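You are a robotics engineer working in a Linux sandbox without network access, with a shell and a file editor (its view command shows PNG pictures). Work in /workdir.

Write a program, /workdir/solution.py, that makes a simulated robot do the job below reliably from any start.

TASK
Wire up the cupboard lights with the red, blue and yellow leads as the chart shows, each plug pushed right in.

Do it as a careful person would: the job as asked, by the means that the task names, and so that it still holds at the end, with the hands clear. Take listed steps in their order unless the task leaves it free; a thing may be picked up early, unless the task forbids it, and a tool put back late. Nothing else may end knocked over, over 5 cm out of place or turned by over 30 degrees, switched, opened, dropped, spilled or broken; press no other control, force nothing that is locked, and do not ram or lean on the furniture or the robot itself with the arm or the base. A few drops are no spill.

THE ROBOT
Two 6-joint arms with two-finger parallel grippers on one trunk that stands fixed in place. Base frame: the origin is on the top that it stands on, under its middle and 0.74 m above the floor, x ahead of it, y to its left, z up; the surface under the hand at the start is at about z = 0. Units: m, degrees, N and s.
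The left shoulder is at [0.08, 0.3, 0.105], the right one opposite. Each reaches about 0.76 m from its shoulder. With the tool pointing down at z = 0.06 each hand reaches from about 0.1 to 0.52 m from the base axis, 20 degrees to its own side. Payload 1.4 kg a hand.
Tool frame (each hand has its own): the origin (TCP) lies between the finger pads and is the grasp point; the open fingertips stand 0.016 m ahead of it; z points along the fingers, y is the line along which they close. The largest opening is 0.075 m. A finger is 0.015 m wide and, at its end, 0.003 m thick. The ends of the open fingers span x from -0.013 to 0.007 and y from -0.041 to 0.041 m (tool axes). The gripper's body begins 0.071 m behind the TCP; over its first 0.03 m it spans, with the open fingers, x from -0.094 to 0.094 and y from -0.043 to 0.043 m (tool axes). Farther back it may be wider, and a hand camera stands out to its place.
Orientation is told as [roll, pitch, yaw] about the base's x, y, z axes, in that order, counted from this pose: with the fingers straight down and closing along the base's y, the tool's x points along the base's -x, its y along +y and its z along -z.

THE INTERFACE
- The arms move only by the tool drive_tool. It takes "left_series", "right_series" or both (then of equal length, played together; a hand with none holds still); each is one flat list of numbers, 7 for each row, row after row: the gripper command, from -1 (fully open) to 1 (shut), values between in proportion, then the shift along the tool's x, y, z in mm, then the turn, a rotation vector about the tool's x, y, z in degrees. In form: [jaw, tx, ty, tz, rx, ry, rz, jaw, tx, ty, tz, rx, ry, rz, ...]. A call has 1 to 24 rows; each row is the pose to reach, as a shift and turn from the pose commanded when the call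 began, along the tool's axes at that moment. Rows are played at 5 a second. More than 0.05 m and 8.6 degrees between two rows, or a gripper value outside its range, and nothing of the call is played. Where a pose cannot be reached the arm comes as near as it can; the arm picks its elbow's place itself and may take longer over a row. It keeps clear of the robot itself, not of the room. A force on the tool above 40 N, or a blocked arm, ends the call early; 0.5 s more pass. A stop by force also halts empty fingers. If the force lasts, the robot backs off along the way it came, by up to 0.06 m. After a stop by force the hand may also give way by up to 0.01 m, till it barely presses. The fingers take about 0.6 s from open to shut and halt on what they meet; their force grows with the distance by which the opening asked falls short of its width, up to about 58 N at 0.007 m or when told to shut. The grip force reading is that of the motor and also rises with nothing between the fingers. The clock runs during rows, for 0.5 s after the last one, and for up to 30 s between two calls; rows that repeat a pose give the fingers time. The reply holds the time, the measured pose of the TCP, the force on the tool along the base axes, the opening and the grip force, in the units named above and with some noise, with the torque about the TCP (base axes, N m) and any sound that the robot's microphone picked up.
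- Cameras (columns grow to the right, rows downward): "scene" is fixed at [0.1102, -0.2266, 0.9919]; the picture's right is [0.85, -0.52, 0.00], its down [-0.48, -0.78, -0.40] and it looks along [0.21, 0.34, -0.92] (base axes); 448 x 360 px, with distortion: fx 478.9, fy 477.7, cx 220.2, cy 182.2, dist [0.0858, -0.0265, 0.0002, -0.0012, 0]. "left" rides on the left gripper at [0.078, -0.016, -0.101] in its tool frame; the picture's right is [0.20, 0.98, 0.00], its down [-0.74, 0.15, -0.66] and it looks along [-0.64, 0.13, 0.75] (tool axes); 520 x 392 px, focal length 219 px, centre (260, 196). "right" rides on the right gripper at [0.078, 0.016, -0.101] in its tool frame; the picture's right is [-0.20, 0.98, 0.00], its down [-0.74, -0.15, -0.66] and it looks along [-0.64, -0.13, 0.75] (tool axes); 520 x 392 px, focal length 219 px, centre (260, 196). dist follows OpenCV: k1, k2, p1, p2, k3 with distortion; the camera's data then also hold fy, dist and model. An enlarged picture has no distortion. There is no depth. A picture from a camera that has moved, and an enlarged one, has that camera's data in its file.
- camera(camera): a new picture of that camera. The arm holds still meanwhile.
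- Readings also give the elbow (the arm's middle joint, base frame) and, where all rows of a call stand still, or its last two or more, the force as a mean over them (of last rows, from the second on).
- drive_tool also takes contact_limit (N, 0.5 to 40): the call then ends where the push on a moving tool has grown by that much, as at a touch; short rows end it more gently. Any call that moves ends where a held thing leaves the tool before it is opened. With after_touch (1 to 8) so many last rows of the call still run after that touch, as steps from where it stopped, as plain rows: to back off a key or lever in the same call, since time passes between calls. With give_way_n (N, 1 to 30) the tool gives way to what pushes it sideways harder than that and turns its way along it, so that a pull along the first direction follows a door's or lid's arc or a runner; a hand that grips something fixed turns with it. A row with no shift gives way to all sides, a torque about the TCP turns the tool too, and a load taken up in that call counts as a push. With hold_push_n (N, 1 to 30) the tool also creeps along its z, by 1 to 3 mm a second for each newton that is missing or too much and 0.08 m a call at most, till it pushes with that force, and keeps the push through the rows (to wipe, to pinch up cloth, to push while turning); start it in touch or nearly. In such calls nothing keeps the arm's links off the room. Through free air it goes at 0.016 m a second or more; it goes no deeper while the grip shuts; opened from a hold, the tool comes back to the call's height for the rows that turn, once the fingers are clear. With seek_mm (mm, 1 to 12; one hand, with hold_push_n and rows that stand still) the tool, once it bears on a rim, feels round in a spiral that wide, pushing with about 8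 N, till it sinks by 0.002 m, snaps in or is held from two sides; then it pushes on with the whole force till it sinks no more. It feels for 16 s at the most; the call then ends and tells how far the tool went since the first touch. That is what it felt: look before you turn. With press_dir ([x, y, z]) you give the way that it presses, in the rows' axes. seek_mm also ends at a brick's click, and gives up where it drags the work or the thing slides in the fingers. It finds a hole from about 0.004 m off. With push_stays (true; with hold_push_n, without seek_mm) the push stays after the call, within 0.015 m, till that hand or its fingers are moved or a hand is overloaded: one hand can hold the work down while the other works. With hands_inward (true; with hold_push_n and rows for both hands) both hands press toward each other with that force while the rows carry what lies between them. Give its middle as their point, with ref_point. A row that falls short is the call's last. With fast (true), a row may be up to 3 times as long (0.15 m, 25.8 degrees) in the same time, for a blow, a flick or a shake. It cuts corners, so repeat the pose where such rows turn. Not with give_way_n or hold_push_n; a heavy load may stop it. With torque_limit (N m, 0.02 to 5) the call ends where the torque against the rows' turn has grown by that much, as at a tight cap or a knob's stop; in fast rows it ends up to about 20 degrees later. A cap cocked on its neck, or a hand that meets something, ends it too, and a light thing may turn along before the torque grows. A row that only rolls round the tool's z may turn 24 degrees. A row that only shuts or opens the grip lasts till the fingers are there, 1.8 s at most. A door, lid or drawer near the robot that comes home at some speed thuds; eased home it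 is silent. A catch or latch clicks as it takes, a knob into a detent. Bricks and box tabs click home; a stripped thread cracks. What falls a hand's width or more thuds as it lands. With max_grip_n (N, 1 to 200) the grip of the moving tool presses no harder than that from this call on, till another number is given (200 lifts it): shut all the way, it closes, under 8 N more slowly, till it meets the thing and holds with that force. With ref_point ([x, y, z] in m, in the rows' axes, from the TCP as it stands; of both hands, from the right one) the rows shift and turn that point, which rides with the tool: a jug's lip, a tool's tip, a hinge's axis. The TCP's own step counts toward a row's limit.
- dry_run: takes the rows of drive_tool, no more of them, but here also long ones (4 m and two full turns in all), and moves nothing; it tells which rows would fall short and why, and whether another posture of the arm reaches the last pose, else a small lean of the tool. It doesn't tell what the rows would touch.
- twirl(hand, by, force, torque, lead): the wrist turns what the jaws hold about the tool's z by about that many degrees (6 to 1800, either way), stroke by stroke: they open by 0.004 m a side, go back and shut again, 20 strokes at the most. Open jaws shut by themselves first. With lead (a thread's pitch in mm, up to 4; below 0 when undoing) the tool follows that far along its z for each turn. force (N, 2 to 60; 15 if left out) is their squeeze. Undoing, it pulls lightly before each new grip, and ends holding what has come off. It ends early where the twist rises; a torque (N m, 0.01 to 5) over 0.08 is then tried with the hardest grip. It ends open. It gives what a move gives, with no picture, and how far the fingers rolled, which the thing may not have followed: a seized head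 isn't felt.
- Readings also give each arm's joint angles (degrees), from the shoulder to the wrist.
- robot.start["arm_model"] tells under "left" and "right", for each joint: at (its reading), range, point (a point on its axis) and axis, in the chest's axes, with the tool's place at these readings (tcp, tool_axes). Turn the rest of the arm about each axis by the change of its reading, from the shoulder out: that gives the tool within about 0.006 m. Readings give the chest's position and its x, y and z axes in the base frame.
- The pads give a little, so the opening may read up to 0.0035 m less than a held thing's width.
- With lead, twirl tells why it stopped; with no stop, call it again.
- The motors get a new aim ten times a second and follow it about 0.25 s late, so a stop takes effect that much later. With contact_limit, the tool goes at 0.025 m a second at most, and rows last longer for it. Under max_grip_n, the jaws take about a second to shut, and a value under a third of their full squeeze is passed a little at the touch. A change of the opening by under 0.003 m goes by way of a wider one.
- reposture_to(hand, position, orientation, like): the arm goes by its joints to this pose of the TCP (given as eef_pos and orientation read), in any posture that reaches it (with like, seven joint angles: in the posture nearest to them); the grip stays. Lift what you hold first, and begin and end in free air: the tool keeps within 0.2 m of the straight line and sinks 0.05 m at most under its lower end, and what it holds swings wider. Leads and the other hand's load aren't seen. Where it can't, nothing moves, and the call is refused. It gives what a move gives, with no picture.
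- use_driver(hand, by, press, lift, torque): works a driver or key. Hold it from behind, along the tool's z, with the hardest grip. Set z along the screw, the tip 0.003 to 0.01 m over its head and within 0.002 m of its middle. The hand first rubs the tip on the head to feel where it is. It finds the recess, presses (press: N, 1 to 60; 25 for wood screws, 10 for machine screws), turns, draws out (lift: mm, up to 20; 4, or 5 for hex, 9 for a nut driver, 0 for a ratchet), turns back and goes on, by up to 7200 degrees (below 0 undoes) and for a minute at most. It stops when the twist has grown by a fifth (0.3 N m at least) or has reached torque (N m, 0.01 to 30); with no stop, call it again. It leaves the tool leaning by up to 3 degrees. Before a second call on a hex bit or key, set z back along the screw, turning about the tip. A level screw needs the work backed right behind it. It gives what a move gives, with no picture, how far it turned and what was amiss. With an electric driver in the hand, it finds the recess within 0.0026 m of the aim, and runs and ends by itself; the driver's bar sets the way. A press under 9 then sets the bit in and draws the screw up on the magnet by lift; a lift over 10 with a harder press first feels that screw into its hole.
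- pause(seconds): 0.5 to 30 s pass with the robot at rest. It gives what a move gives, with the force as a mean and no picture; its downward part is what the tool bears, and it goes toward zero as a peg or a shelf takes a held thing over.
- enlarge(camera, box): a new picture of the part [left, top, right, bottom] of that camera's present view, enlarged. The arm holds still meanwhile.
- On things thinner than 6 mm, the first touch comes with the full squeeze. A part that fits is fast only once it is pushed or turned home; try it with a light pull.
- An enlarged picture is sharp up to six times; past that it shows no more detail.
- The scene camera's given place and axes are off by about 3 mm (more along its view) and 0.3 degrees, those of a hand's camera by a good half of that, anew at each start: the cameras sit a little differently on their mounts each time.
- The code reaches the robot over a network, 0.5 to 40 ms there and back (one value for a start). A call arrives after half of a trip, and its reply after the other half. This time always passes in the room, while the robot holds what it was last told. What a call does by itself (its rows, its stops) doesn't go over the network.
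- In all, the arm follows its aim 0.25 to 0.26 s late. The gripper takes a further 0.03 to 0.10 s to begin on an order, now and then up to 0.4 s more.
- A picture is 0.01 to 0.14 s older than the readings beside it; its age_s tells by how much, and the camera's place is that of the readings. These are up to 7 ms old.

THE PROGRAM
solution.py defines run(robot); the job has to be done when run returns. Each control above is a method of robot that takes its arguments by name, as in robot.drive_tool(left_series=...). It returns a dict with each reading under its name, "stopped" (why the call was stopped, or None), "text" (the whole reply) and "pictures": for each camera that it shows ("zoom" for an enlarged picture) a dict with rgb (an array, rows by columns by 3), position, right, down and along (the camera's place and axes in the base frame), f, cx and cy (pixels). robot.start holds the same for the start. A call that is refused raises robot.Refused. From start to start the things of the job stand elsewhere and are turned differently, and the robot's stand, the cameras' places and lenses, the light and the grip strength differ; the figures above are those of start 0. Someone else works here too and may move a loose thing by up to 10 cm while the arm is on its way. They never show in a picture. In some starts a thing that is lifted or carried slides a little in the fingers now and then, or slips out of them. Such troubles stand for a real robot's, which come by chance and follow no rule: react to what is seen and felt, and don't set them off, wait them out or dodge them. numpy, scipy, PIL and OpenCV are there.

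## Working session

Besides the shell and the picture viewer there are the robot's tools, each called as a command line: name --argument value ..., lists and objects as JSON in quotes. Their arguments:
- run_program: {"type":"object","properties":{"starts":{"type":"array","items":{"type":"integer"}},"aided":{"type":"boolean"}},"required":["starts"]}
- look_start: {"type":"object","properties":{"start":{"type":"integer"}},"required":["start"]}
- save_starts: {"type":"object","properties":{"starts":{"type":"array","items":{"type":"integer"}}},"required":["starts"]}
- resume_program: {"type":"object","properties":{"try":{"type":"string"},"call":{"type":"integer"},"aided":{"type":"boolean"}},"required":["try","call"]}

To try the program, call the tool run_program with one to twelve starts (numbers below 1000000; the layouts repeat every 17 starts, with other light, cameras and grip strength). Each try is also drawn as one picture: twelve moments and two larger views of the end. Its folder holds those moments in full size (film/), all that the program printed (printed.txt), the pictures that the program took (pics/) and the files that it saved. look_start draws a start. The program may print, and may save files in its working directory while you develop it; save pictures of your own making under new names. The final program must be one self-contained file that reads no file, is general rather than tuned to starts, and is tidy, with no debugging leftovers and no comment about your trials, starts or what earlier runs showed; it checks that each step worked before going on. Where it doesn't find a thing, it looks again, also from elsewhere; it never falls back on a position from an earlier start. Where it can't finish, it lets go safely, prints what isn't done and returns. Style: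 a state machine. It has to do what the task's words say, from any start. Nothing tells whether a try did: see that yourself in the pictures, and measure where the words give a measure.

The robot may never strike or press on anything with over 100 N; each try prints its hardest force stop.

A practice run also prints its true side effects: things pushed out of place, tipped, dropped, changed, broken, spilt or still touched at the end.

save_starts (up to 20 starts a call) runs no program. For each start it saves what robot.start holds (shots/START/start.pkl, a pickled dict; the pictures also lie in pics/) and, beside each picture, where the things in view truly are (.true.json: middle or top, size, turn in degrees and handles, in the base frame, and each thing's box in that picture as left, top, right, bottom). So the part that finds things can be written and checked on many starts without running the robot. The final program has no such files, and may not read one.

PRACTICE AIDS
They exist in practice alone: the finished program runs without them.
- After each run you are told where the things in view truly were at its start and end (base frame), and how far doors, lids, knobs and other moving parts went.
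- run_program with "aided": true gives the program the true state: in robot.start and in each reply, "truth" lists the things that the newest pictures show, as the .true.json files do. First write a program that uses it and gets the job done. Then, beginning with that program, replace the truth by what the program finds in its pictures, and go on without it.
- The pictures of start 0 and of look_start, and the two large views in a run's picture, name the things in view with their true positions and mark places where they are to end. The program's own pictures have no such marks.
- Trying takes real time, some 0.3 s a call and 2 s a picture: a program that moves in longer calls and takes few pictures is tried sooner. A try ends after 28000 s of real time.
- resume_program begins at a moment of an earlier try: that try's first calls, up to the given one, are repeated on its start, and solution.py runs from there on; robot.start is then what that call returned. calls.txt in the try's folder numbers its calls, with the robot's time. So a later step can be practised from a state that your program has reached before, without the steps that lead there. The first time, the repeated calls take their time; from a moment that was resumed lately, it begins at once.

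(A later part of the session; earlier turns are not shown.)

```bash
cd /workdir && sed -n 1,260p solution.py
```

```text
"""Wires up the cupboard lights: a state machine that finds the leads and plugs them in by the chart."""

from collections import Counter, namedtuple
from contextlib import suppress
from dataclasses import dataclass
from enum import Enum, auto
from itertools import chain, islice, product

import cv2
import numpy as np
from scipy.sparse import csgraph
from scipy.spatial import cKDTree
from scipy.spatial.transform import Rotation

MM = 1e-3
DEG = np.pi / 180
X, Y, Z = np.eye(3)
HANDS = ("left", "right")


# ---------------------------------------------------------------- geometry

def turn(vector):
    return cv2.Rodrigues(np.asarray(vector, float))[0]


def turn_vector(matrix):
    return Rotation.from_matrix(matrix).as_rotvec()


def skew(v):
    return np.array([[0, -v[2], v[1]], [v[2], 0, -v[0]], [-v[1], v[0], 0]])


def norm(v):
    return np.linalg.norm(v, axis=-1)


def resample(line, spacing):
    """Evenly spaced points along a line."""
    way = np.r_[0, np.cumsum(norm(np.diff(line, axis=0)))]
    return np.array([np.interp(np.arange(0, way[-1] + 1e-9, spacing), way, c) for c in line.T]).T


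def pointing(yaw=0.0, pitch=0.0, roll=0.0):
    """Tool axes, counted from fingers straight down; a negative pitch points them ahead."""
    return turn(Z * yaw) @ turn(Y * pitch) @ turn(X * roll) @ np.diag([-1.0, 1.0, -1.0])


class Pose:
    """A place p and axes R. A step is a shift and a turn about p, both in the outer frame."""

    def __init__(self, p, R=np.eye(3)):
        self.p, self.R = np.array(p, float), np.array(R, float)

    def __matmul__(self, other):
        if isinstance(other, Pose):
            return Pose(self.p + self.R @ other.p, self.R @ other.R)
        return self.p + np.asarray(other, float) @ self.R.T

    def inverse(self):
        return Pose(-self.p @ self.R, self.R.T)

    def shifted(self, shift):
        return Pose(self.p + shift, self.R)

    def stepped(self, step):
        return Pose(self.p + step[:3], turn(step[3:]) @ self.R)

    def step_to(self, other):
        return np.r_[other.p - self.p, turn_vector(other.R @ self.R.T)]

    @property
    def heading(self):
        return np.arctan2(self.R[1, 0], self.R[0, 0])


class View:
    """A picture and the pose of the camera that took it."""

    def __init__(self, picture, pose):
        self.rgb = picture["rgb"].astype(np.float32)
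        self.gray = self.rgb.mean(axis=2)
        self.f = picture["f"]
        self.centre = np.array([picture["cx"], picture["cy"]])
        self.size = np.array(self.gray.shape[::-1])
        self.pose = pose
        self.marks = 0
        self.tints = {}

    def depth(self, points):
        return (points - self.pose.p) @ self.pose.R[:, 2]

    def project(self, points):
        d = (points - self.pose.p) @ self.pose.R
        return self.centre + self.f * d[..., :2] / np.maximum(d[..., 2:], MM)

    def hit(self, pixels, height):
        """Where the rays of these pixels meet a level plane; far away where they don't."""
        flat = (np.asarray(pixels, float) - self.centre) / self.f
        rays = np.concatenate([flat, np.ones_like(flat[..., :1])], axis=-1) @ self.pose.R.T
        return self.pose.p + rays * (height - self.pose.p[2]) / np.minimum(rays[..., 2:], -1e-3)

    def sample(self, image, pixels):
        at = (pixels - 0.5).astype(np.float32)
        return cv2.remap(image, at[..., 0], at[..., 1], cv2.INTER_LINEAR, borderMode=cv2.BORDER_REPLICATE)

    def shows(self, pixels, margin=0):
        return np.all((pixels > margin) & (pixels < self.size - margin), axis=-1)

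    def slope(self, point):
        """How a point's pixel changes as the point shifts."""
        d = (point - self.pose.p) @ self.pose.R
        return self.f / d[2] * np.array([[1, 0, -d[0] / d[2]], [0, 1, -d[1] / d[2]]]) @ self.pose.R.T

    def camera_slope(self, point):
        """How a point's pixel changes as the camera steps."""
        slope = self.slope(point)
        return np.hstack([-slope, slope @ skew(point - self.pose.p)])


def camera_pose(picture):
    axes = np.array([picture["right"], picture["down"], picture["along"]], float).T
    return Pose(picture["position"], Rotation.from_matrix(axes).as_matrix())


# ---------------------------------------------------------------- the board
# All planning is done in the board's frame: x = 0 is the plane of the socket faces, +x leads
# into the sockets, y runs along the board to the left and z = 0 is the bench. Sizes are in mm.

SOCKET_HEIGHT = 31.0
SOCKETS = {
    "light A IN": 234.0, "light A LINK": 198.0, "driver OUT": 87.0, "switch IN": -81.0,
    "switch AUX": -113.0, "switch OUT": -145.0, "light B IN": -199.0, "light B LINK": -235.0,
}
CHART = (
    ("red", "driver OUT", "switch IN"),
    ("blue", "switch OUT", "light B IN"),
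    ("yellow", "light B LINK", "light A IN"),
)
BOARD_BOXES = np.array([  # lowest and highest corner of the plank and of what stands on it
    [[-3, -260, 0], [103, 260, 20]],
    [[0, 180, 20], [90, 252, 45]],
    [[0, 64, 20], [60, 144, 49]],
    [[0, -161, 20], [48, -65, 45]],
    [[0, -253, 20], [90, -181, 45]],
]) * MM
DOTS = 10  # per mm, in the drawings of the marks


def socket_place(name):
    return np.array([0.0, SOCKETS[name], SOCKET_HEIGHT]) * MM


def arc(x, y, rx, ry, start, end):
    angles = np.linspace(start, end, 17) * DEG
    return list(zip(x + rx * np.cos(angles), y + ry * np.sin(angles)))


def stem(x):
    return [(x, -0.2), (x, 1.2)]


LETTERS = {  # width and strokes, in letter heights
    "A": (1.050, [[(.1, -.1), (.49, 1)], [(.56, 1), (.95, -.1)], [(.3, .335), (.75, .335)]]),
    "B": (1.050, [stem(.2), [(.2, .93), *arc(.58, .725, .24, .205, 90, -90), (.2, .52)],
                  [*arc(.62, .295, .26, .225, 90, -90), (.2, .07)]]),
    "C": (1.050, [arc(.56, .5, .4, .43, 35, 325)]),
    "H": (1.050, [stem(.2), stem(.85), [(.2, .51), (.85, .51)]]),
    "I": (0.404, [stem(.2)]),
    "K": (1.050, [stem(.2), [(.28, .42), (.98, 1.12)], [(.48, .55), (1, -.1)]]),
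    "L": (0.888, [[(.2, 1.2), (.2, .07), (.76, .07)]]),
    "N": (1.050, [stem(.19), stem(.86), [(.25, 1), (.8, 0)]]),
    "O": (1.131, [arc(.565, .5, .4, .43, 0, 360)]),
    "S": (0.969, [arc(.48, .73, .29, .2, 20, 270) + arc(.49, .29, .32, .22, 90, -165)]),
    "T": (0.888, [[(.444, -.2), (.444, .93)], [(.1, .93), (.79, .93)]]),
    "U": (1.050, [[(.19, 1.2), *arc(.525, .38, .335, .31, 180, 360), (.86, 1.2)]]),
    "W": (1.372, [[(.08, 1.1), (.35, 0), (.686, .95), (1.02, 0), (1.29, 1.1)]]),
    "X": (0.969, [[(.06, -.1), (.87, 1.1)], [(.1, 1.1), (.91, -.1)]]),
}


def draw_word(word, height):
    size = height * DOTS
    length = sum(LETTERS[c][0] for c in word) * size
    image = np.zeros((int(size + 4 * DOTS), int(length + 2 * DOTS)), np.uint8)
    middle = (np.array(image.shape[::-1]) - 1) / 2
    pen = middle + [-length / 2, size / 2]
    for letter in word:
        width, strokes = LETTERS[letter]
        lines = [np.round((np.array(s) * [size, -size] + pen) * 16).astype(np.int32) for s in strokes]
        cv2.polylines(image, lines, False, 255, round(0.18 * size), cv2.LINE_AA, 4)
        pen = pen + [width * size, 0]
    band = np.clip(size / 2 + 0.5 - abs(np.arange(len(image)) - middle[1]), 0, 1)
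    return image * band[:, None] / 255


def grid(half):
    steps = (np.arange(2 * half * DOTS) + 0.5) / DOTS - half
    return np.meshgrid(steps, -steps)


def draw_disc(radius, half):
    return np.clip((radius - np.hypot(*grid(half))) * DOTS + 0.5, 0, 1)


class Mark:
    """A flat pattern on the board, on a top face or (up = Z) on a socket face."""

    def __init__(self, place, image, up=X):
        self.place = np.array(place, float) * MM
        self.image = image.astype(np.float32)
        self.right, self.up = -Y, up

    def find(self, view, reach, least, most=1):
        """Pixels within reach of the expected one that look like the mark, with their scores."""
        sight = view.pose.p - self.place
        expected = view.project(self.place)
        if (sight @ np.cross(self.right, self.up) < 0.22 * norm(sight)
                or view.depth(self.place) < 30 * MM or not view.shows(expected, -reach)):
            return []
        scale = norm(view.project(self.place + MM * np.array([self.right, self.up])) - expected)
        extent = np.array(self.image.shape[::-1]) / DOTS
        if min(extent * scale) < 4.5:
            return []
        size = np.clip(np.round(extent * scale * (1.5 if reach < 12 else 1)), 7, 90).astype(int)
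        pitch = extent / size
        blur = 0.9 * DOTS / scale
        pattern = cv2.GaussianBlur(self.image, (0, 0), blur[0], sigmaY=blur[1], borderType=cv2.BORDER_REPLICATE)
        pattern = cv2.resize(pattern, tuple(size), interpolation=cv2.INTER_AREA)
        border = (np.minimum(reach / scale, 1.3 * reach / scale[0]) / pitch).astype(int) + 2
        across, down = ((np.arange(n + 2 * b) + 0.5 - n / 2 - b) * d for n, b, d in zip(size, border, pitch))
        pixels = view.project(self.place + MM * (across[None, :, None] * self.right - down[:, None, None] * self.up))
        score = cv2.matchTemplate(view.sample(view.gray, pixels), pattern, cv2.TM_CCOEFF_NORMED)
        seen, (w, h) = view.shows(pixels), size - 1
        whole = seen[:-h, :-w] & seen[h:, :-w] & seen[:-h, w:] & seen[h:, w:]
        whole = cv2.erode(whole.astype(np.uint8), np.ones((3, 3)), borderValue=0) > 0
        peaks = whole & (score > least) & (score == cv2.dilate(score, np.ones((5, 5))))
        found = []
        for i, j in sorted(zip(*np.nonzero(peaks)), key=lambda at: -score[at])[:most]:
            offset = (np.array([j, i]) + summit(score[i - 1:i + 2, j - 1:j + 2]) - border) * pitch * MM
            found.append((view.project(self.place + offset[0] * self.right - offset[1] * self.up), score[i, j]))
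        return found


def summit(n):
    """Where a 3 by 3 block of values peaks, from its middle."""
    n = n.astype(float)
    mixed = (n[2, 2] + n[0, 0] - n[0, 2] - n[2, 0]) / 4
    curve = np.array([[n[1, 2] + n[1, 0] - 2 * n[1, 1], mixed], [mixed, n[2, 1] + n[0, 1] - 2 * n[1, 1]]])
    slope = np.array([n[1, 2] - n[1, 0], n[2, 1] - n[0, 1]]) / 2
    return np.clip(-np.linalg.solve(curve - 1e-6 * np.eye(2), slope), -1, 1)


def board_marks():
    marks = [Mark((9.7, 87.2, 48.6), draw_word("OUT", 6.95)), Mark((33.65, -145.8, 44.6), -draw_disc(7.8, 10))]
    words = [("IN", 8.7, (9.7, -80.7, 44.6)), ("AUX", 6.85, (9.7, -112.7, 44.6)),
             ("OUT", 6.95, (9.7, -144.7, 44.6)), ("SWITCH", 5.4, (33.7, -114.1, 44.6))]
    for lamp, y in (("A", 216.0), ("B", -217.0)):
        words += [("IN", 8.7, (9.7, y + 18.3, 44.6)), ("LI", 7.95, (9.7, y - 9.45, 44.6)),
```

run_program --starts '[216,217,218,219,220,221,222,223,224,225,226,227]' --aided false

```text
start 216: the program ran to its end; ended at 517 s after 530 calls; force stops 0; side effects: none; picture: runs/026_start216/film.png
truly, at the start (base frame, m): red link lead middle [0.247, 0.137, 0.003]; red plug middle [0.278, 0.259, 0.007], turned -125.0 degrees; red plug middle [0.333, 0.041, 0.007], turned 161.0 degrees; blue link lead middle [0.213, -0.075, 0.003]; blue plug middle [0.257, -0.014, 0.007], turned -134.0 degrees; blue plug middle [0.279, -0.115, 0.007], turned 153.0 degrees; yellow link lead middle [0.195, 0.092, 0.002]; yellow plug middle [0.3, 0.335, 0.007], turned -150.0 degrees; yellow plug middle [0.276, -0.158, 0.007], turned 149.0 degrees; steel face plate middle [0.472, -0.297, 0.04], turned -92.0 degrees; orange cross screwdriver middle [0.341, 0.395, 0.093], turned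 0.0 degrees; grid frame middle [0.297, -0.297, 0.04], turned -88.0 degrees; brown fuse carrier middle [0.457, -0.421, 0.016], turned -90.0 degrees; hinge screw middle [0.28, 0.395, 0.018], turned 0.0 degrees; red fuse carrier middle [0.457, -0.465, 0.016], turned -90.0 degrees; brown fuse carrier middle [0.513, -0.465, 0.016], turned -90.0 degrees
truly, at the end (base frame, m): red link lead middle [0.292, 0.066, 0.023]; red plug middle [0.362, 0.151, 0.031], turned -115.0 degrees; red plug middle [0.362, -0.017, 0.031], turned 76.0 degrees; blue link lead middle [0.302, -0.108, 0.026]; blue plug middle [0.362, -0.081, 0.031], turned 90.0 degrees; blue plug middle [0.362, -0.135, 0.031], turned 111.0 degrees; yellow link lead middle [0.257, 0.065, 0.009]; yellow plug middle [0.362, 0.298, 0.031], turned -43.0 degrees; yellow plug middle [0.362, -0.171, 0.031], turned 56.0 degrees; orange cross screwdriver middle [0.341, 0.395, 0.093], turned 0.0 degrees; grid frame middle [0.297, -0.297, 0.04], turned -88.0 degrees; hinge screw middle [0.28, 0.395, 0.018], turned 0.0 degrees; steel face plate middle [0.472, -0.297, 0.04], turned -92.0 degrees; brown fuse carrier middle [0.457, -0.421, 0.016], turned -90.0 degrees; red fuse carrier middle [0.513, -0.421, 0.016], turned -90.0 degrees; red fuse carrier middle [0.457, -0.465, 0.016], turned -90.0 degrees
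All six plugs are pushed right in.

start 217: the program ran to its end; ended at 436 s after 440 calls; force stops 0; side effects: none; picture: runs/026_start217/film.png
truly, at the start (base frame, m): red link lead middle [0.197, 0.128, 0.003]; red plug middle [0.264, 0.235, 0.007], turned -163.0 degrees; red plug middle [0.25, 0.012, 0.007], turned 95.0 degrees; blue link lead middle [0.275, 0.0, 0.007]; blue plug middle [0.333, 0.053, 0.007], turned 59.0 degrees; blue plug middle [0.323, -0.049, 0.007], turned 142.0 degrees; yellow link lead middle [0.242, 0.097, 0.002]; yellow plug middle [0.346, 0.341, 0.007], turned -140.0 degrees; yellow plug middle [0.324, -0.152, 0.007], turned 139.0 degrees; steel face plate middle [0.472, -0.297, 0.04], turned -92.0 degrees; orange cross screwdriver middle [0.341, 0.395, 0.093], turned 0.0 degrees; grid frame middle [0.297, -0.297, 0.04], turned -88.0 degrees; brown fuse carrier middle [0.457, -0.421, 0.016], turned -90.0 degrees; red fuse carrier middle [0.457, -0.465, 0.016], turned -90.0 degrees; brown fuse carrier middle [0.513, -0.465, 0.016], turned -90.0 degrees; wiring chart middle [0.606, 0.151, 0.133], turned -89.0 degrees
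truly, at the end (base frame, m): red link lead middle [0.292, 0.066, 0.022]; red plug middle [0.362, 0.151, 0.031], turned -104.0 degrees; red plug middle [0.362, -0.017, 0.031], turned 61.0 degrees; blue link lead middle [0.306, -0.12, 0.03]; blue plug middle [0.362, -0.081, 0.031], turned 77.0 degrees; blue plug middle [0.362, -0.135, 0.031], turned 100.0 degrees; yellow link lead middle [0.262, 0.069, 0.009]; yellow plug middle [0.362, 0.298, 0.031], turned -77.0 degrees; yellow plug middle [0.362, -0.171, 0.031], turned 88.0 degrees; orange cross screwdriver middle [0.341, 0.395, 0.093], turned 0.0 degrees; grid frame middle [0.297, -0.297, 0.04], turned -88.0 degrees; hinge screw middle [0.28, 0.395, 0.018], turned 0.0 degrees; steel face plate middle [0.472, -0.297, 0.04], turned -92.0 degrees; brown fuse carrier middle [0.457, -0.421, 0.016], turned -90.0 degrees; wiring chart middle [0.606, 0.151, 0.133], turned -89.0 degrees; red fuse carrier middle [0.513, -0.421, 0.016], turned -90.0 degrees
All six plugs are pushed right in.

start 218: the program ran to its end; ended at 391 s after 476 calls; force stops 0; side effects: none; picture: runs/026_start218/film.png
truly, at the start (base frame, m): red link lead middle [0.221, 0.145, 0.003]; red plug middle [0.278, 0.257, 0.007], turned -139.0 degrees; red plug middle [0.283, 0.032, 0.007], turned 147.0 degrees; blue link lead middle [0.265, -0.057, 0.003]; blue plug middle [0.335, -0.032, 0.007], turned -165.0 degrees; blue plug middle [0.297, -0.127, 0.007], turned 116.0 degrees; yellow link lead middle [0.182, 0.018, 0.002]; yellow plug middle [0.212, 0.281, 0.007], turned -133.0 degrees; yellow plug middle [0.332, -0.197, 0.007], turned 166.0 degrees; steel face plate middle [0.472, -0.297, 0.04], turned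 -92.0 degrees; orange cross screwdriver middle [0.341, 0.395, 0.093], turned 0.0 degrees; grid frame middle [0.297, -0.297, 0.04], turned -88.0 degrees; brown fuse carrier middle [0.457, -0.421, 0.016], turned -90.0 degrees; red fuse carrier middle [0.457, -0.465, 0.016], turned -90.0 degrees; brown fuse carrier middle [0.513, -0.465, 0.016], turned -90.0 degrees; wiring chart middle [0.633, 0.073, 0.133], turned -97.0 degrees
truly, at the end (base frame, m): red link lead middle [0.292, 0.066, 0.022]; red plug middle [0.362, 0.151, 0.031], turned -99.0 degrees; red plug middle [0.362, -0.017, 0.031], turned 92.0 degrees; blue link lead middle [0.302, -0.108, 0.026]; blue plug middle [0.362, -0.081, 0.031], turned -5.0 degrees; blue plug middle [0.362, -0.135, 0.031], turned 98.0 degrees; yellow link lead middle [0.255, 0.061, 0.01]; yellow plug middle [0.362, 0.298, 0.031], turned -83.0 degrees; yellow plug middle [0.362, -0.171, 0.031], turned 88.0 degrees; orange cross screwdriver middle [0.341, 0.395, 0.093], turned 0.0 degrees; hinge screw middle [0.28, 0.395, 0.018], turned 0.0 degrees; grid frame middle [0.297, -0.297, 0.04], turned -88.0 degrees; steel face plate middle [0.472, -0.297, 0.04], turned -92.0 degrees; brown fuse carrier middle [0.457, -0.421, 0.016], turned -90.0 degrees; red fuse carrier middle [0.513, -0.421, 0.016], turned -90.0 degrees; red fuse carrier middle [0.457, -0.465, 0.016], turned -90.0 degrees
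All six plugs are pushed right in.

start 219: the program ran to its end; ended at 513 s after 613 calls; force stops 0; side effects: none; picture: runs/026_start219/film.png
truly, at the start (base frame, m): red link lead middle [0.237, 0.145, 0.003]; red plug middle [0.338, 0.221, 0.007], turned -165.0 degrees; red plug middle [0.243, 0.017, 0.007], turned 121.0 degrees; blue link lead middle [0.236, -0.086, 0.003]; blue plug middle [0.299, -0.044, 0.007], turned -154.0 degrees; blue plug middle [0.285, -0.145, 0.007], turned 134.0 degrees; yellow link lead middle [0.203, 0.021, 0.002]; yellow plug middle [0.263, 0.279, 0.007], turned -140.0 degrees; yellow plug middle [0.328, -0.21, 0.007], turned 159.0 degrees; steel face plate middle [0.472, -0.297, 0.04], turned -92.0 degrees; orange cross screwdriver middle [0.341, 0.395, 0.093], turned 0.0 degrees; grid frame middle [0.297, -0.297, 0.04], turned -88.0 degrees; brown fuse carrier middle [0.457, -0.421, 0.016], turned -90.0 degrees; red fuse carrier middle [0.457, -0.465, 0.016], turned -90.0 degrees; brown fuse carrier middle [0.513, -0.465, 0.016], turned -90.0 degrees; white fuse module middle [0.302, -0.528, 0.018], turned -85.0 degrees
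truly, at the end (base frame, m): red link lead middle [0.292, 0.066, 0.021]; red plug middle [0.362, 0.151, 0.031], turned -57.0 degrees; red plug middle [0.362, -0.017, 0.031], turned -24.0 degrees; blue link lead middle [0.302, -0.108, 0.025]; blue plug middle [0.362, -0.081, 0.031], turned 79.0 degrees; blue plug middle [0.362, -0.135, 0.031], turned -126.0 degrees; yellow link lead middle [0.255, 0.062, 0.01]; yellow plug middle [0.362, 0.298, 0.031], turned -112.0 degrees; yellow plug middle [0.362, -0.171, 0.031], turned 69.0 degrees; orange cross screwdriver middle [0.341, 0.395, 0.093], turned 0.0 degrees; grid frame middle [0.297, -0.297, 0.04], turned -88.0 degrees; hinge screw middle [0.28, 0.395, 0.018], turned 0.0 degrees; steel face plate middle [0.472, -0.297, 0.04], turned -92.0 degrees; brown fuse carrier middle [0.457, -0.421, 0.016], turned -90.0 degrees; red fuse carrier middle [0.513, -0.421, 0.016], turned -90.0 degrees; red fuse carrier middle [0.457, -0.465, 0.016], turned -90.0 degrees
All six plugs are pushed right in.

start 220: the program ran to its end; ended at 413 s after 416 calls; force stops 0; side effects: none; picture: runs/026_start220/film.png
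truly, at the start (base frame, m): red link lead middle [0.2, 0.012, 0.003]; red plug middle [0.23, 0.134, 0.007], turned -104.0 degrees; red plug middle [0.288, -0.082, 0.007], turned 168.0 degrees; blue link lead middle [0.261, -0.106, 0.003]; blue plug middle [0.297, -0.04, 0.007], turned 5.0 degrees; blue plug middle [0.331, -0.137, 0.007], turned 153.0 degrees; yellow link lead middle [0.174, 0.079, 0.002]; yellow plug middle [0.329, 0.294, 0.007], turned -153.0 degrees; yellow plug middle [0.2, -0.182, 0.007], turned 127.0 degrees; steel face plate middle [0.472, -0.297, 0.04], turned -92.0 degrees; orange cross screwdriver middle [0.341, 0.395, 0.093], turned 0.0 degrees; grid frame middle [0.297, -0.297, 0.04], turned -88.0 degrees; brown fuse carrier middle [0.457, -0.421, 0.016], turned -90.0 degrees; red fuse carrier middle [0.457, -0.465, 0.016], turned -90.0 degrees; wiring chart middle [0.614, 0.129, 0.133], turned -96.0 degrees; white fuse module middle [0.302, -0.528, 0.018], turned -85.0 degrees
truly, at the end (base frame, m): red link lead middle [0.292, 0.066, 0.022]; red plug middle [0.362, 0.151, 0.031], turned -94.0 degrees; red plug middle [0.362, -0.017, 0.031], turned 88.0 degrees; blue link lead middle [0.302, -0.108, 0.026]; blue plug middle [0.362, -0.081, 0.031], turned 99.0 degrees; blue plug middle [0.362, -0.135, 0.031], turned 78.0 degrees; yellow link lead middle [0.255, 0.064, 0.01]; yellow plug middle [0.362, 0.298, 0.031], turned -100.0 degrees; yellow plug middle [0.362, -0.171, 0.031], turned 105.0 degrees; orange cross screwdriver middle [0.341, 0.395, 0.093], turned 0.0 degrees; grid frame middle [0.297, -0.297, 0.04], turned -88.0 degrees; hinge screw middle [0.28, 0.395, 0.018], turned 0.0 degrees; steel face plate middle [0.472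, -0.297, 0.04], turned -92.0 degrees; brown fuse carrier middle [0.457, -0.421, 0.016], turned -90.0 degrees; red fuse carrier middle [0.513, -0.421, 0.016], turned -90.0 degrees; red fuse carrier middle [0.457, -0.465, 0.016], turned -90.0 degrees
All six plugs are pushed right in.

start 221: the program ran to its end; ended at 413 s after 422 calls; force stops 0; side effects: none; picture: runs/026_start221/film.png
truly, at the start (base frame, m): red link lead middle [0.28, 0.033, 0.003]; red plug middle [0.332, 0.148, 0.007], turned -128.0 degrees; red plug middle [0.347, -0.076, 0.007], turned 162.0 degrees; blue link lead middle [0.248, -0.019, 0.005]; blue plug middle [0.319, 0.006, 0.007], turned 162.0 degrees; blue plug middle [0.28, -0.089, 0.007], turned 50.0 degrees; yellow link lead middle [0.2, 0.052, 0.002]; yellow plug middle [0.249, 0.312, 0.007], turned -137.0 degrees; yellow plug middle [0.333, -0.174, 0.007], turned 161.0 degrees; steel face plate middle [0.472, -0.297, 0.04], turned -92.0 degrees; orange cross screwdriver middle [0.341, 0.395, 0.093], turned 0.0 degrees; grid frame middle [0.297, -0.297, 0.04], turned -88.0 degrees; brown fuse carrier middle [0.457, -0.421, 0.016], turned -90.0 degrees; red fuse carrier middle [0.457, -0.465, 0.016], turned -90.0 degrees; brown fuse carrier middle [0.513, -0.465, 0.016], turned -90.0 degrees; white fuse module middle [0.302, -0.528, 0.018], turned -85.0 degrees
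truly, at the end (base frame, m): red link lead middle [0.292, 0.066, 0.022]; red plug middle [0.362, 0.151, 0.031], turned -99.0 degrees; red plug middle [0.362, -0.017, 0.031], turned 39.0 degrees; blue link lead middle [0.302, -0.108, 0.026]; blue plug middle [0.362, -0.081, 0.031], turned 88.0 degrees; blue plug middle [0.362, -0.135, 0.031], turned 88.0 degrees; yellow link lead middle [0.255, 0.062, 0.01]; yellow plug middle [0.362, 0.298, 0.031], turned -77.0 degrees; yellow plug middle [0.362, -0.171, 0.031], turned 89.0 degrees; orange cross screwdriver middle [0.341, 0.395, 0.093], turned 0.0 degrees; grid frame middle [0.297, -0.297, 0.04], turned -88.0 degrees; hinge screw middle [0.28, 0.395, 0.018], turned 0.0 degrees; steel face plate middle [0.472, -0.297, 0.04], turned -92.0 degrees; brown fuse carrier middle [0.457, -0.421, 0.016], turned -90.0 degrees; red fuse carrier middle [0.513, -0.421, 0.016], turned -90.0 degrees; red fuse carrier middle [0.457, -0.465, 0.016], turned -90.0 degrees
All six plugs are pushed right in.

start 222: the program ran to its end; ended at 402 s after 408 calls; force stops 0; side effects: none; picture: runs/026_start222/film.png
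truly, at the start (base frame, m): red link lead middle [0.24, 0.025, 0.006]; red plug middle [0.299, 0.137, 0.007], turned -64.0 degrees; red plug middle [0.301, -0.087, 0.007], turned 155.0 degrees; blue link lead middle [0.248, -0.089, 0.005]; blue plug middle [0.301, -0.037, 0.007], turned -173.0 degrees; blue plug middle [0.308, -0.14, 0.007], turned 173.0 degrees; yellow link lead middle [0.25, 0.011, 0.002]; yellow plug middle [0.284, 0.274, 0.007], turned -114.0 degrees; yellow plug middle [0.396, -0.206, 0.007], turned 143.0 degrees; steel face plate middle [0.472, -0.297, 0.04], turned -92.0 degrees; orange cross screwdriver middle [0.341, 0.395, 0.093], turned 0.0 degrees; grid frame middle [0.297, -0.297, 0.04], turned -88.0 degrees; brown fuse carrier middle [0.457, -0.421, 0.016], turned -90.0 degrees; red fuse carrier middle [0.513, -0.421, 0.016], turned -90.0 degrees; red fuse carrier middle [0.457, -0.465, 0.016], turned -90.0 degrees; brown fuse carrier middle [0.513, -0.465, 0.016], turned -90.0 degrees
truly, at the end (base frame, m): red link lead middle [0.292, 0.066, 0.022]; red plug middle [0.362, 0.151, 0.031], turned -71.0 degrees; red plug middle [0.362, -0.017, 0.031], turned 88.0 degrees; blue link lead middle [0.302, -0.108, 0.026]; blue plug middle [0.362, -0.081, 0.031], turned 88.0 degrees; blue plug middle [0.362, -0.135, 0.031], turned 113.0 degrees; yellow link lead middle [0.255, 0.064, 0.01]; yellow plug middle [0.362, 0.298, 0.031], turned -84.0 degrees; yellow plug middle [0.362, -0.171, 0.031], turned 113.0 degrees; orange cross screwdriver middle [0.341, 0.395, 0.093], turned 0.0 degrees; hinge screw middle [0.28, 0.395, 0.018], turned 0.0 degrees; grid frame middle [0.297, -0.297, 0.04], turned -88.0 degrees; steel face plate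 middle [0.472, -0.297, 0.04], turned -92.0 degrees; brown fuse carrier middle [0.457, -0.421, 0.016], turned -90.0 degrees; red fuse carrier middle [0.513, -0.421, 0.016], turned -90.0 degrees; red fuse carrier middle [0.457, -0.465, 0.016], turned -90.0 degrees
All six plugs are pushed right in.

start 223: the program ran to its end; ended at 439 s after 458 calls; force stops 0; side effects: none; picture: runs/026_start223/film.png
truly, at the start (base frame, m): red link lead middle [0.232, 0.146, 0.003]; red plug middle [0.311, 0.245, 0.007], turned -149.0 degrees; red plug middle [0.271, 0.024, 0.007], turned 133.0 degrees; blue link lead middle [0.225, -0.092, 0.003]; blue plug middle [0.282, -0.043, 0.007], turned -143.0 degrees; blue plug middle [0.281, -0.145, 0.007], turned 137.0 degrees; yellow link lead middle [0.217, 0.05, 0.002]; yellow plug middle [0.334, 0.288, 0.007], turned -153.0 degrees; yellow plug middle [0.285, -0.203, 0.007], turned 146.0 degrees; steel face plate middle [0.472, -0.297, 0.04], turned -92.0 degrees; orange cross screwdriver middle [0.341, 0.395, 0.093], turned 0.0 degrees; grid frame middle [0.297, -0.297, 0.04], turned -88.0 degrees; brown fuse carrier middle [0.457, -0.421, 0.016], turned -90.0 degrees; red fuse carrier middle [0.457, -0.465, 0.016], turned -90.0 degrees; brown fuse carrier middle [0.513, -0.465, 0.016], turned -90.0 degrees; wiring chart middle [0.63, 0.12, 0.133], turned -94.0 degrees
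truly, at the end (base frame, m): red link lead middle [0.292, 0.066, 0.022]; red plug middle [0.362, 0.151, 0.031], turned -109.0 degrees; red plug middle [0.362, -0.017, 0.031], turned 32.0 degrees; blue link lead middle [0.302, -0.108, 0.026]; blue plug middle [0.362, -0.081, 0.031], turned 89.0 degrees; blue plug middle [0.362, -0.135, 0.031], turned -179.0 degrees; yellow link lead middle [0.255, 0.061, 0.01]; yellow plug middle [0.362, 0.298, 0.031], turned -98.0 degrees; yellow plug middle [0.362, -0.171, 0.031], turned 176.0 degrees; orange cross screwdriver middle [0.341, 0.395, 0.093], turned 0.0 degrees; hinge screw middle [0.28, 0.395, 0.018], turned 0.0 degrees; grid frame middle [0.297, -0.297, 0.04], turned -88.0 degrees; steel face plate middle [0.472, -0.297, 0.04], turned -92.0 degrees; brown fuse carrier middle [0.457, -0.421, 0.016], turned -90.0 degrees; red fuse carrier middle [0.513, -0.421, 0.016], turned -90.0 degrees; red fuse carrier middle [0.457, -0.465, 0.016], turned -90.0 degrees
All six plugs are pushed right in.

start 224: the program ran to its end; ended at 412 s after 414 calls; force stops 0; side effects: none; picture: runs/026_start224/film.png
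truly, at the start (base frame, m): red link lead middle [0.207, 0.022, 0.003]; red plug middle [0.246, 0.142, 0.007], turned -148.0 degrees; red plug middle [0.285, -0.079, 0.007], turned 147.0 degrees; blue link lead middle [0.269, 0.006, 0.003]; blue plug middle [0.313, 0.067, 0.007], turned -130.0 degrees; blue plug middle [0.335, -0.034, 0.007], turned 150.0 degrees; yellow link lead middle [0.194, 0.085, 0.002]; yellow plug middle [0.32, 0.318, 0.007], turned -149.0 degrees; yellow plug middle [0.253, -0.171, 0.007], turned 137.0 degrees; steel face plate middle [0.472, -0.297, 0.04], turned -92.0 degrees; orange cross screwdriver middle [0.341, 0.395, 0.093], turned 0.0 degrees; grid frame middle [0.297, -0.297, 0.04], turned -88.0 degrees; brown fuse carrier middle [0.457, -0.421, 0.016], turned -90.0 degrees; red fuse carrier middle [0.457, -0.465, 0.016], turned -90.0 degrees; brown fuse carrier middle [0.513, -0.465, 0.016], turned -90.0 degrees; white fuse module middle [0.302, -0.528, 0.018], turned -85.0 degrees
truly, at the end (base frame, m): red link lead middle [0.292, 0.066, 0.022]; red plug middle [0.362, 0.151, 0.031], turned -84.0 degrees; red plug middle [0.362, -0.017, 0.031], turned 70.0 degrees; blue link lead middle [0.302, -0.108, 0.026]; blue plug middle [0.362, -0.081, 0.031], turned 88.0 degrees; blue plug middle [0.362, -0.135, 0.031], turned 122.0 degrees; yellow link lead middle [0.256, 0.064, 0.01]; yellow plug middle [0.362, 0.298, 0.031], turned -113.0 degrees; yellow plug middle [0.362, -0.171, 0.031], turned 73.0 degrees; orange cross screwdriver middle [0.341, 0.395, 0.093], turned 0.0 degrees; grid frame middle [0.297, -0.297, 0.04], turned -88.0 degrees; hinge screw middle [0.28, 0.395, 0.018], turned 0.0 degrees; steel face plate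 middle [0.472, -0.297, 0.04], turned -92.0 degrees; brown fuse carrier middle [0.457, -0.421, 0.016], turned -90.0 degrees; red fuse carrier middle [0.513, -0.421, 0.016], turned -90.0 degrees; red fuse carrier middle [0.457, -0.465, 0.016], turned -90.0 degrees
All six plugs are pushed right in.

start 225: the program ran to its end; ended at 619 s after 599 calls; force stops 0; side effects: none; picture: runs/026_start225/film.png
truly, at the start (base frame, m): red link lead middle [0.26, 0.144, 0.003]; red plug middle [0.344, 0.238, 0.007], turned -173.0 degrees; red plug middle [0.291, 0.02, 0.007], turned 140.0 degrees; blue link lead middle [0.257, -0.044, 0.005]; blue plug middle [0.331, -0.039, 0.007], turned 157.0 degrees; blue plug middle [0.271, -0.119, 0.007], turned 88.0 degrees; yellow link lead middle [0.298, 0.111, 0.002]; yellow plug middle [0.436, 0.337, 0.007], turned -148.0 degrees; yellow plug middle [0.347, -0.148, 0.007], turned -122.0 degrees; steel face plate middle [0.472, -0.297, 0.04], turned -92.0 degrees; orange cross screwdriver middle [0.341, 0.395, 0.093], turned 0.0 degrees; grid frame middle [0.297, -0.297, 0.04], turned -88.0 degrees; brown fuse carrier middle [0.457, -0.421, 0.016], turned -90.0 degrees; red fuse carrier middle [0.457, -0.465, 0.016], turned -90.0 degrees; brown fuse carrier middle [0.513, -0.465, 0.016], turned -90.0 degrees; wiring chart middle [0.605, 0.13, 0.133], turned -89.0 degrees
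truly, at the end (base frame, m): red link lead middle [0.292, 0.066, 0.022]; red plug middle [0.362, 0.151, 0.031], turned -106.0 degrees; red plug middle [0.362, -0.017, 0.031], turned 70.0 degrees; blue link lead middle [0.301, -0.108, 0.028]; blue plug middle [0.361, -0.081, 0.032], turned -171.0 degrees; blue plug middle [0.362, -0.135, 0.031], turned 120.0 degrees; yellow link lead middle [0.265, 0.073, 0.009]; yellow plug middle [0.362, 0.298, 0.031], turned -79.0 degrees; yellow plug middle [0.362, -0.171, 0.031], turned 60.0 degrees; orange cross screwdriver middle [0.341, 0.395, 0.093], turned 0.0 degrees; grid frame middle [0.297, -0.297, 0.04], turned -88.0 degrees; hinge screw middle [0.28, 0.395, 0.018], turned 0.0 degrees; steel face plate middle [0.472, -0.297, 0.04], turned -92.0 degrees; brown fuse carrier middle [0.457, -0.421, 0.016], turned -90.0 degrees; red fuse carrier middle [0.513, -0.421, 0.016], turned -90.0 degrees; red fuse carrier middle [0.457, -0.465, 0.016], turned -90.0 degrees
All six plugs are pushed right in.

start 226: the program ran to its end; ended at 458 s after 455 calls; force stops 0; side effects: none; picture: runs/026_start226/film.png
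truly, at the start (base frame, m): red link lead middle [0.201, 0.147, 0.003]; red plug middle [0.281, 0.244, 0.007], turned -151.0 degrees; red plug middle [0.238, 0.024, 0.007], turned 135.0 degrees; blue link lead middle [0.265, 0.072, 0.003]; blue plug middle [0.331, 0.107, 0.007], turned -160.0 degrees; blue plug middle [0.307, 0.007, 0.007], turned 128.0 degrees; yellow link lead middle [0.19, 0.059, 0.002]; yellow plug middle [0.243, 0.319, 0.007], turned -138.0 degrees; yellow plug middle [0.32, -0.169, 0.007], turned 161.0 degrees; steel face plate middle [0.472, -0.297, 0.04], turned -92.0 degrees; orange cross screwdriver middle [0.341, 0.395, 0.093], turned 0.0 degrees; grid frame middle [0.297, -0.297, 0.04], turned -88.0 degrees; brown fuse carrier middle [0.457, -0.421, 0.016], turned -90.0 degrees; red fuse carrier middle [0.457, -0.465, 0.016], turned -90.0 degrees; brown fuse carrier middle [0.513, -0.465, 0.016], turned -90.0 degrees; white fuse module middle [0.302, -0.528, 0.018], turned -85.0 degrees
truly, at the end (base frame, m): red link lead middle [0.292, 0.066, 0.022]; red plug middle [0.362, 0.151, 0.031], turned -101.0 degrees; red plug middle [0.362, -0.017, 0.031], turned 59.0 degrees; blue link lead middle [0.302, -0.108, 0.026]; blue plug middle [0.362, -0.081, 0.031], turned 128.0 degrees; blue plug middle [0.362, -0.135, 0.031], turned 98.0 degrees; yellow link lead middle [0.255, 0.061, 0.01]; yellow plug middle [0.362, 0.298, 0.031], turned -95.0 degrees; yellow plug middle [0.362, -0.171, 0.031], turned -63.0 degrees; orange cross screwdriver middle [0.341, 0.395, 0.093], turned 0.0 degrees; grid frame middle [0.297, -0.297, 0.04], turned -88.0 degrees; hinge screw middle [0.28, 0.395, 0.018], turned 0.0 degrees; steel face plate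 middle [0.472, -0.297, 0.04], turned -92.0 degrees; brown fuse carrier middle [0.457, -0.421, 0.016], turned -90.0 degrees; red fuse carrier middle [0.513, -0.421, 0.016], turned -90.0 degrees; red fuse carrier middle [0.457, -0.465, 0.016], turned -90.0 degrees
All six plugs are pushed right in.

start 227: the program ran to its end; ended at 386 s after 396 calls; force stops 0; side effects: none; picture: runs/026_start227/film.png
truly, at the start (base frame, m): red link lead middle [0.262, 0.148, 0.003]; red plug middle [0.343, 0.244, 0.007], turned -151.0 degrees; red plug middle [0.298, 0.024, 0.007], turned 135.0 degrees; blue link lead middle [0.237, -0.083, 0.003]; blue plug middle [0.3, -0.043, 0.007], turned -152.0 degrees; blue plug middle [0.284, -0.144, 0.007], turned 129.0 degrees; yellow link lead middle [0.177, 0.013, 0.002]; yellow plug middle [0.249, 0.267, 0.007], turned -142.0 degrees; yellow plug middle [0.291, -0.224, 0.007], turned 156.0 degrees; steel face plate middle [0.472, -0.297, 0.04], turned -92.0 degrees; orange cross screwdriver middle [0.341, 0.395, 0.093], turned 0.0 degrees; grid frame middle [0.297, -0.297, 0.04], turned -88.0 degrees; brown fuse carrier middle [0.457, -0.421, 0.016], turned -90.0 degrees; red fuse carrier middle [0.513, -0.421, 0.016], turned -90.0 degrees; red fuse carrier middle [0.457, -0.465, 0.016], turned -90.0 degrees; brown fuse carrier middle [0.513, -0.465, 0.016], turned -90.0 degrees
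truly, at the end (base frame, m): red link lead middle [0.292, 0.066, 0.022]; red plug middle [0.362, 0.151, 0.031], turned -103.0 degrees; red plug middle [0.362, -0.017, 0.031], turned 100.0 degrees; blue link lead middle [0.302, -0.108, 0.026]; blue plug middle [0.362, -0.081, 0.031], turned 89.0 degrees; blue plug middle [0.362, -0.135, 0.031], turned 113.0 degrees; yellow link lead middle [0.256, 0.065, 0.01]; yellow plug middle [0.362, 0.298, 0.031], turned -88.0 degrees; yellow plug middle [0.362, -0.171, 0.031], turned 87.0 degrees; orange cross screwdriver middle [0.341, 0.395, 0.093], turned 0.0 degrees; hinge screw middle [0.28, 0.395, 0.018], turned 0.0 degrees; grid frame middle [0.297, -0.297, 0.04], turned -88.0 degrees; steel face plate middle [0.472, -0.297, 0.04], turned -92.0 degrees; brown fuse carrier middle [0.457, -0.421, 0.016], turned -90.0 degrees; wiring chart middle [0.615, 0.19, 0.133], turned -96.0 degrees; red fuse carrier middle [0.513, -0.421, 0.016], turned -90.0 degrees
All six plugs are pushed right in.
```

```bash
cd /workdir && ls runs/026_start225 runs/026_start225/film | head -50; cat runs/026_start225/printed.txt | head -80; wc -l runs/026_start225/calls.txt
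```

```text
runs/026_start225:
calls.txt
film
film.png
pics
printed.txt
solution.py

runs/026_start225/film:
00_0s.png
01_24s.png
02_62s.png
03_87s.png
04_111s.png
05_158s.png
06_196s.png
07_273s.png
08_339s.png
09_419s.png
10_577s.png
11_619s.png
All six plugs are pushed right in.
599 runs/026_start225/calls.txt
```

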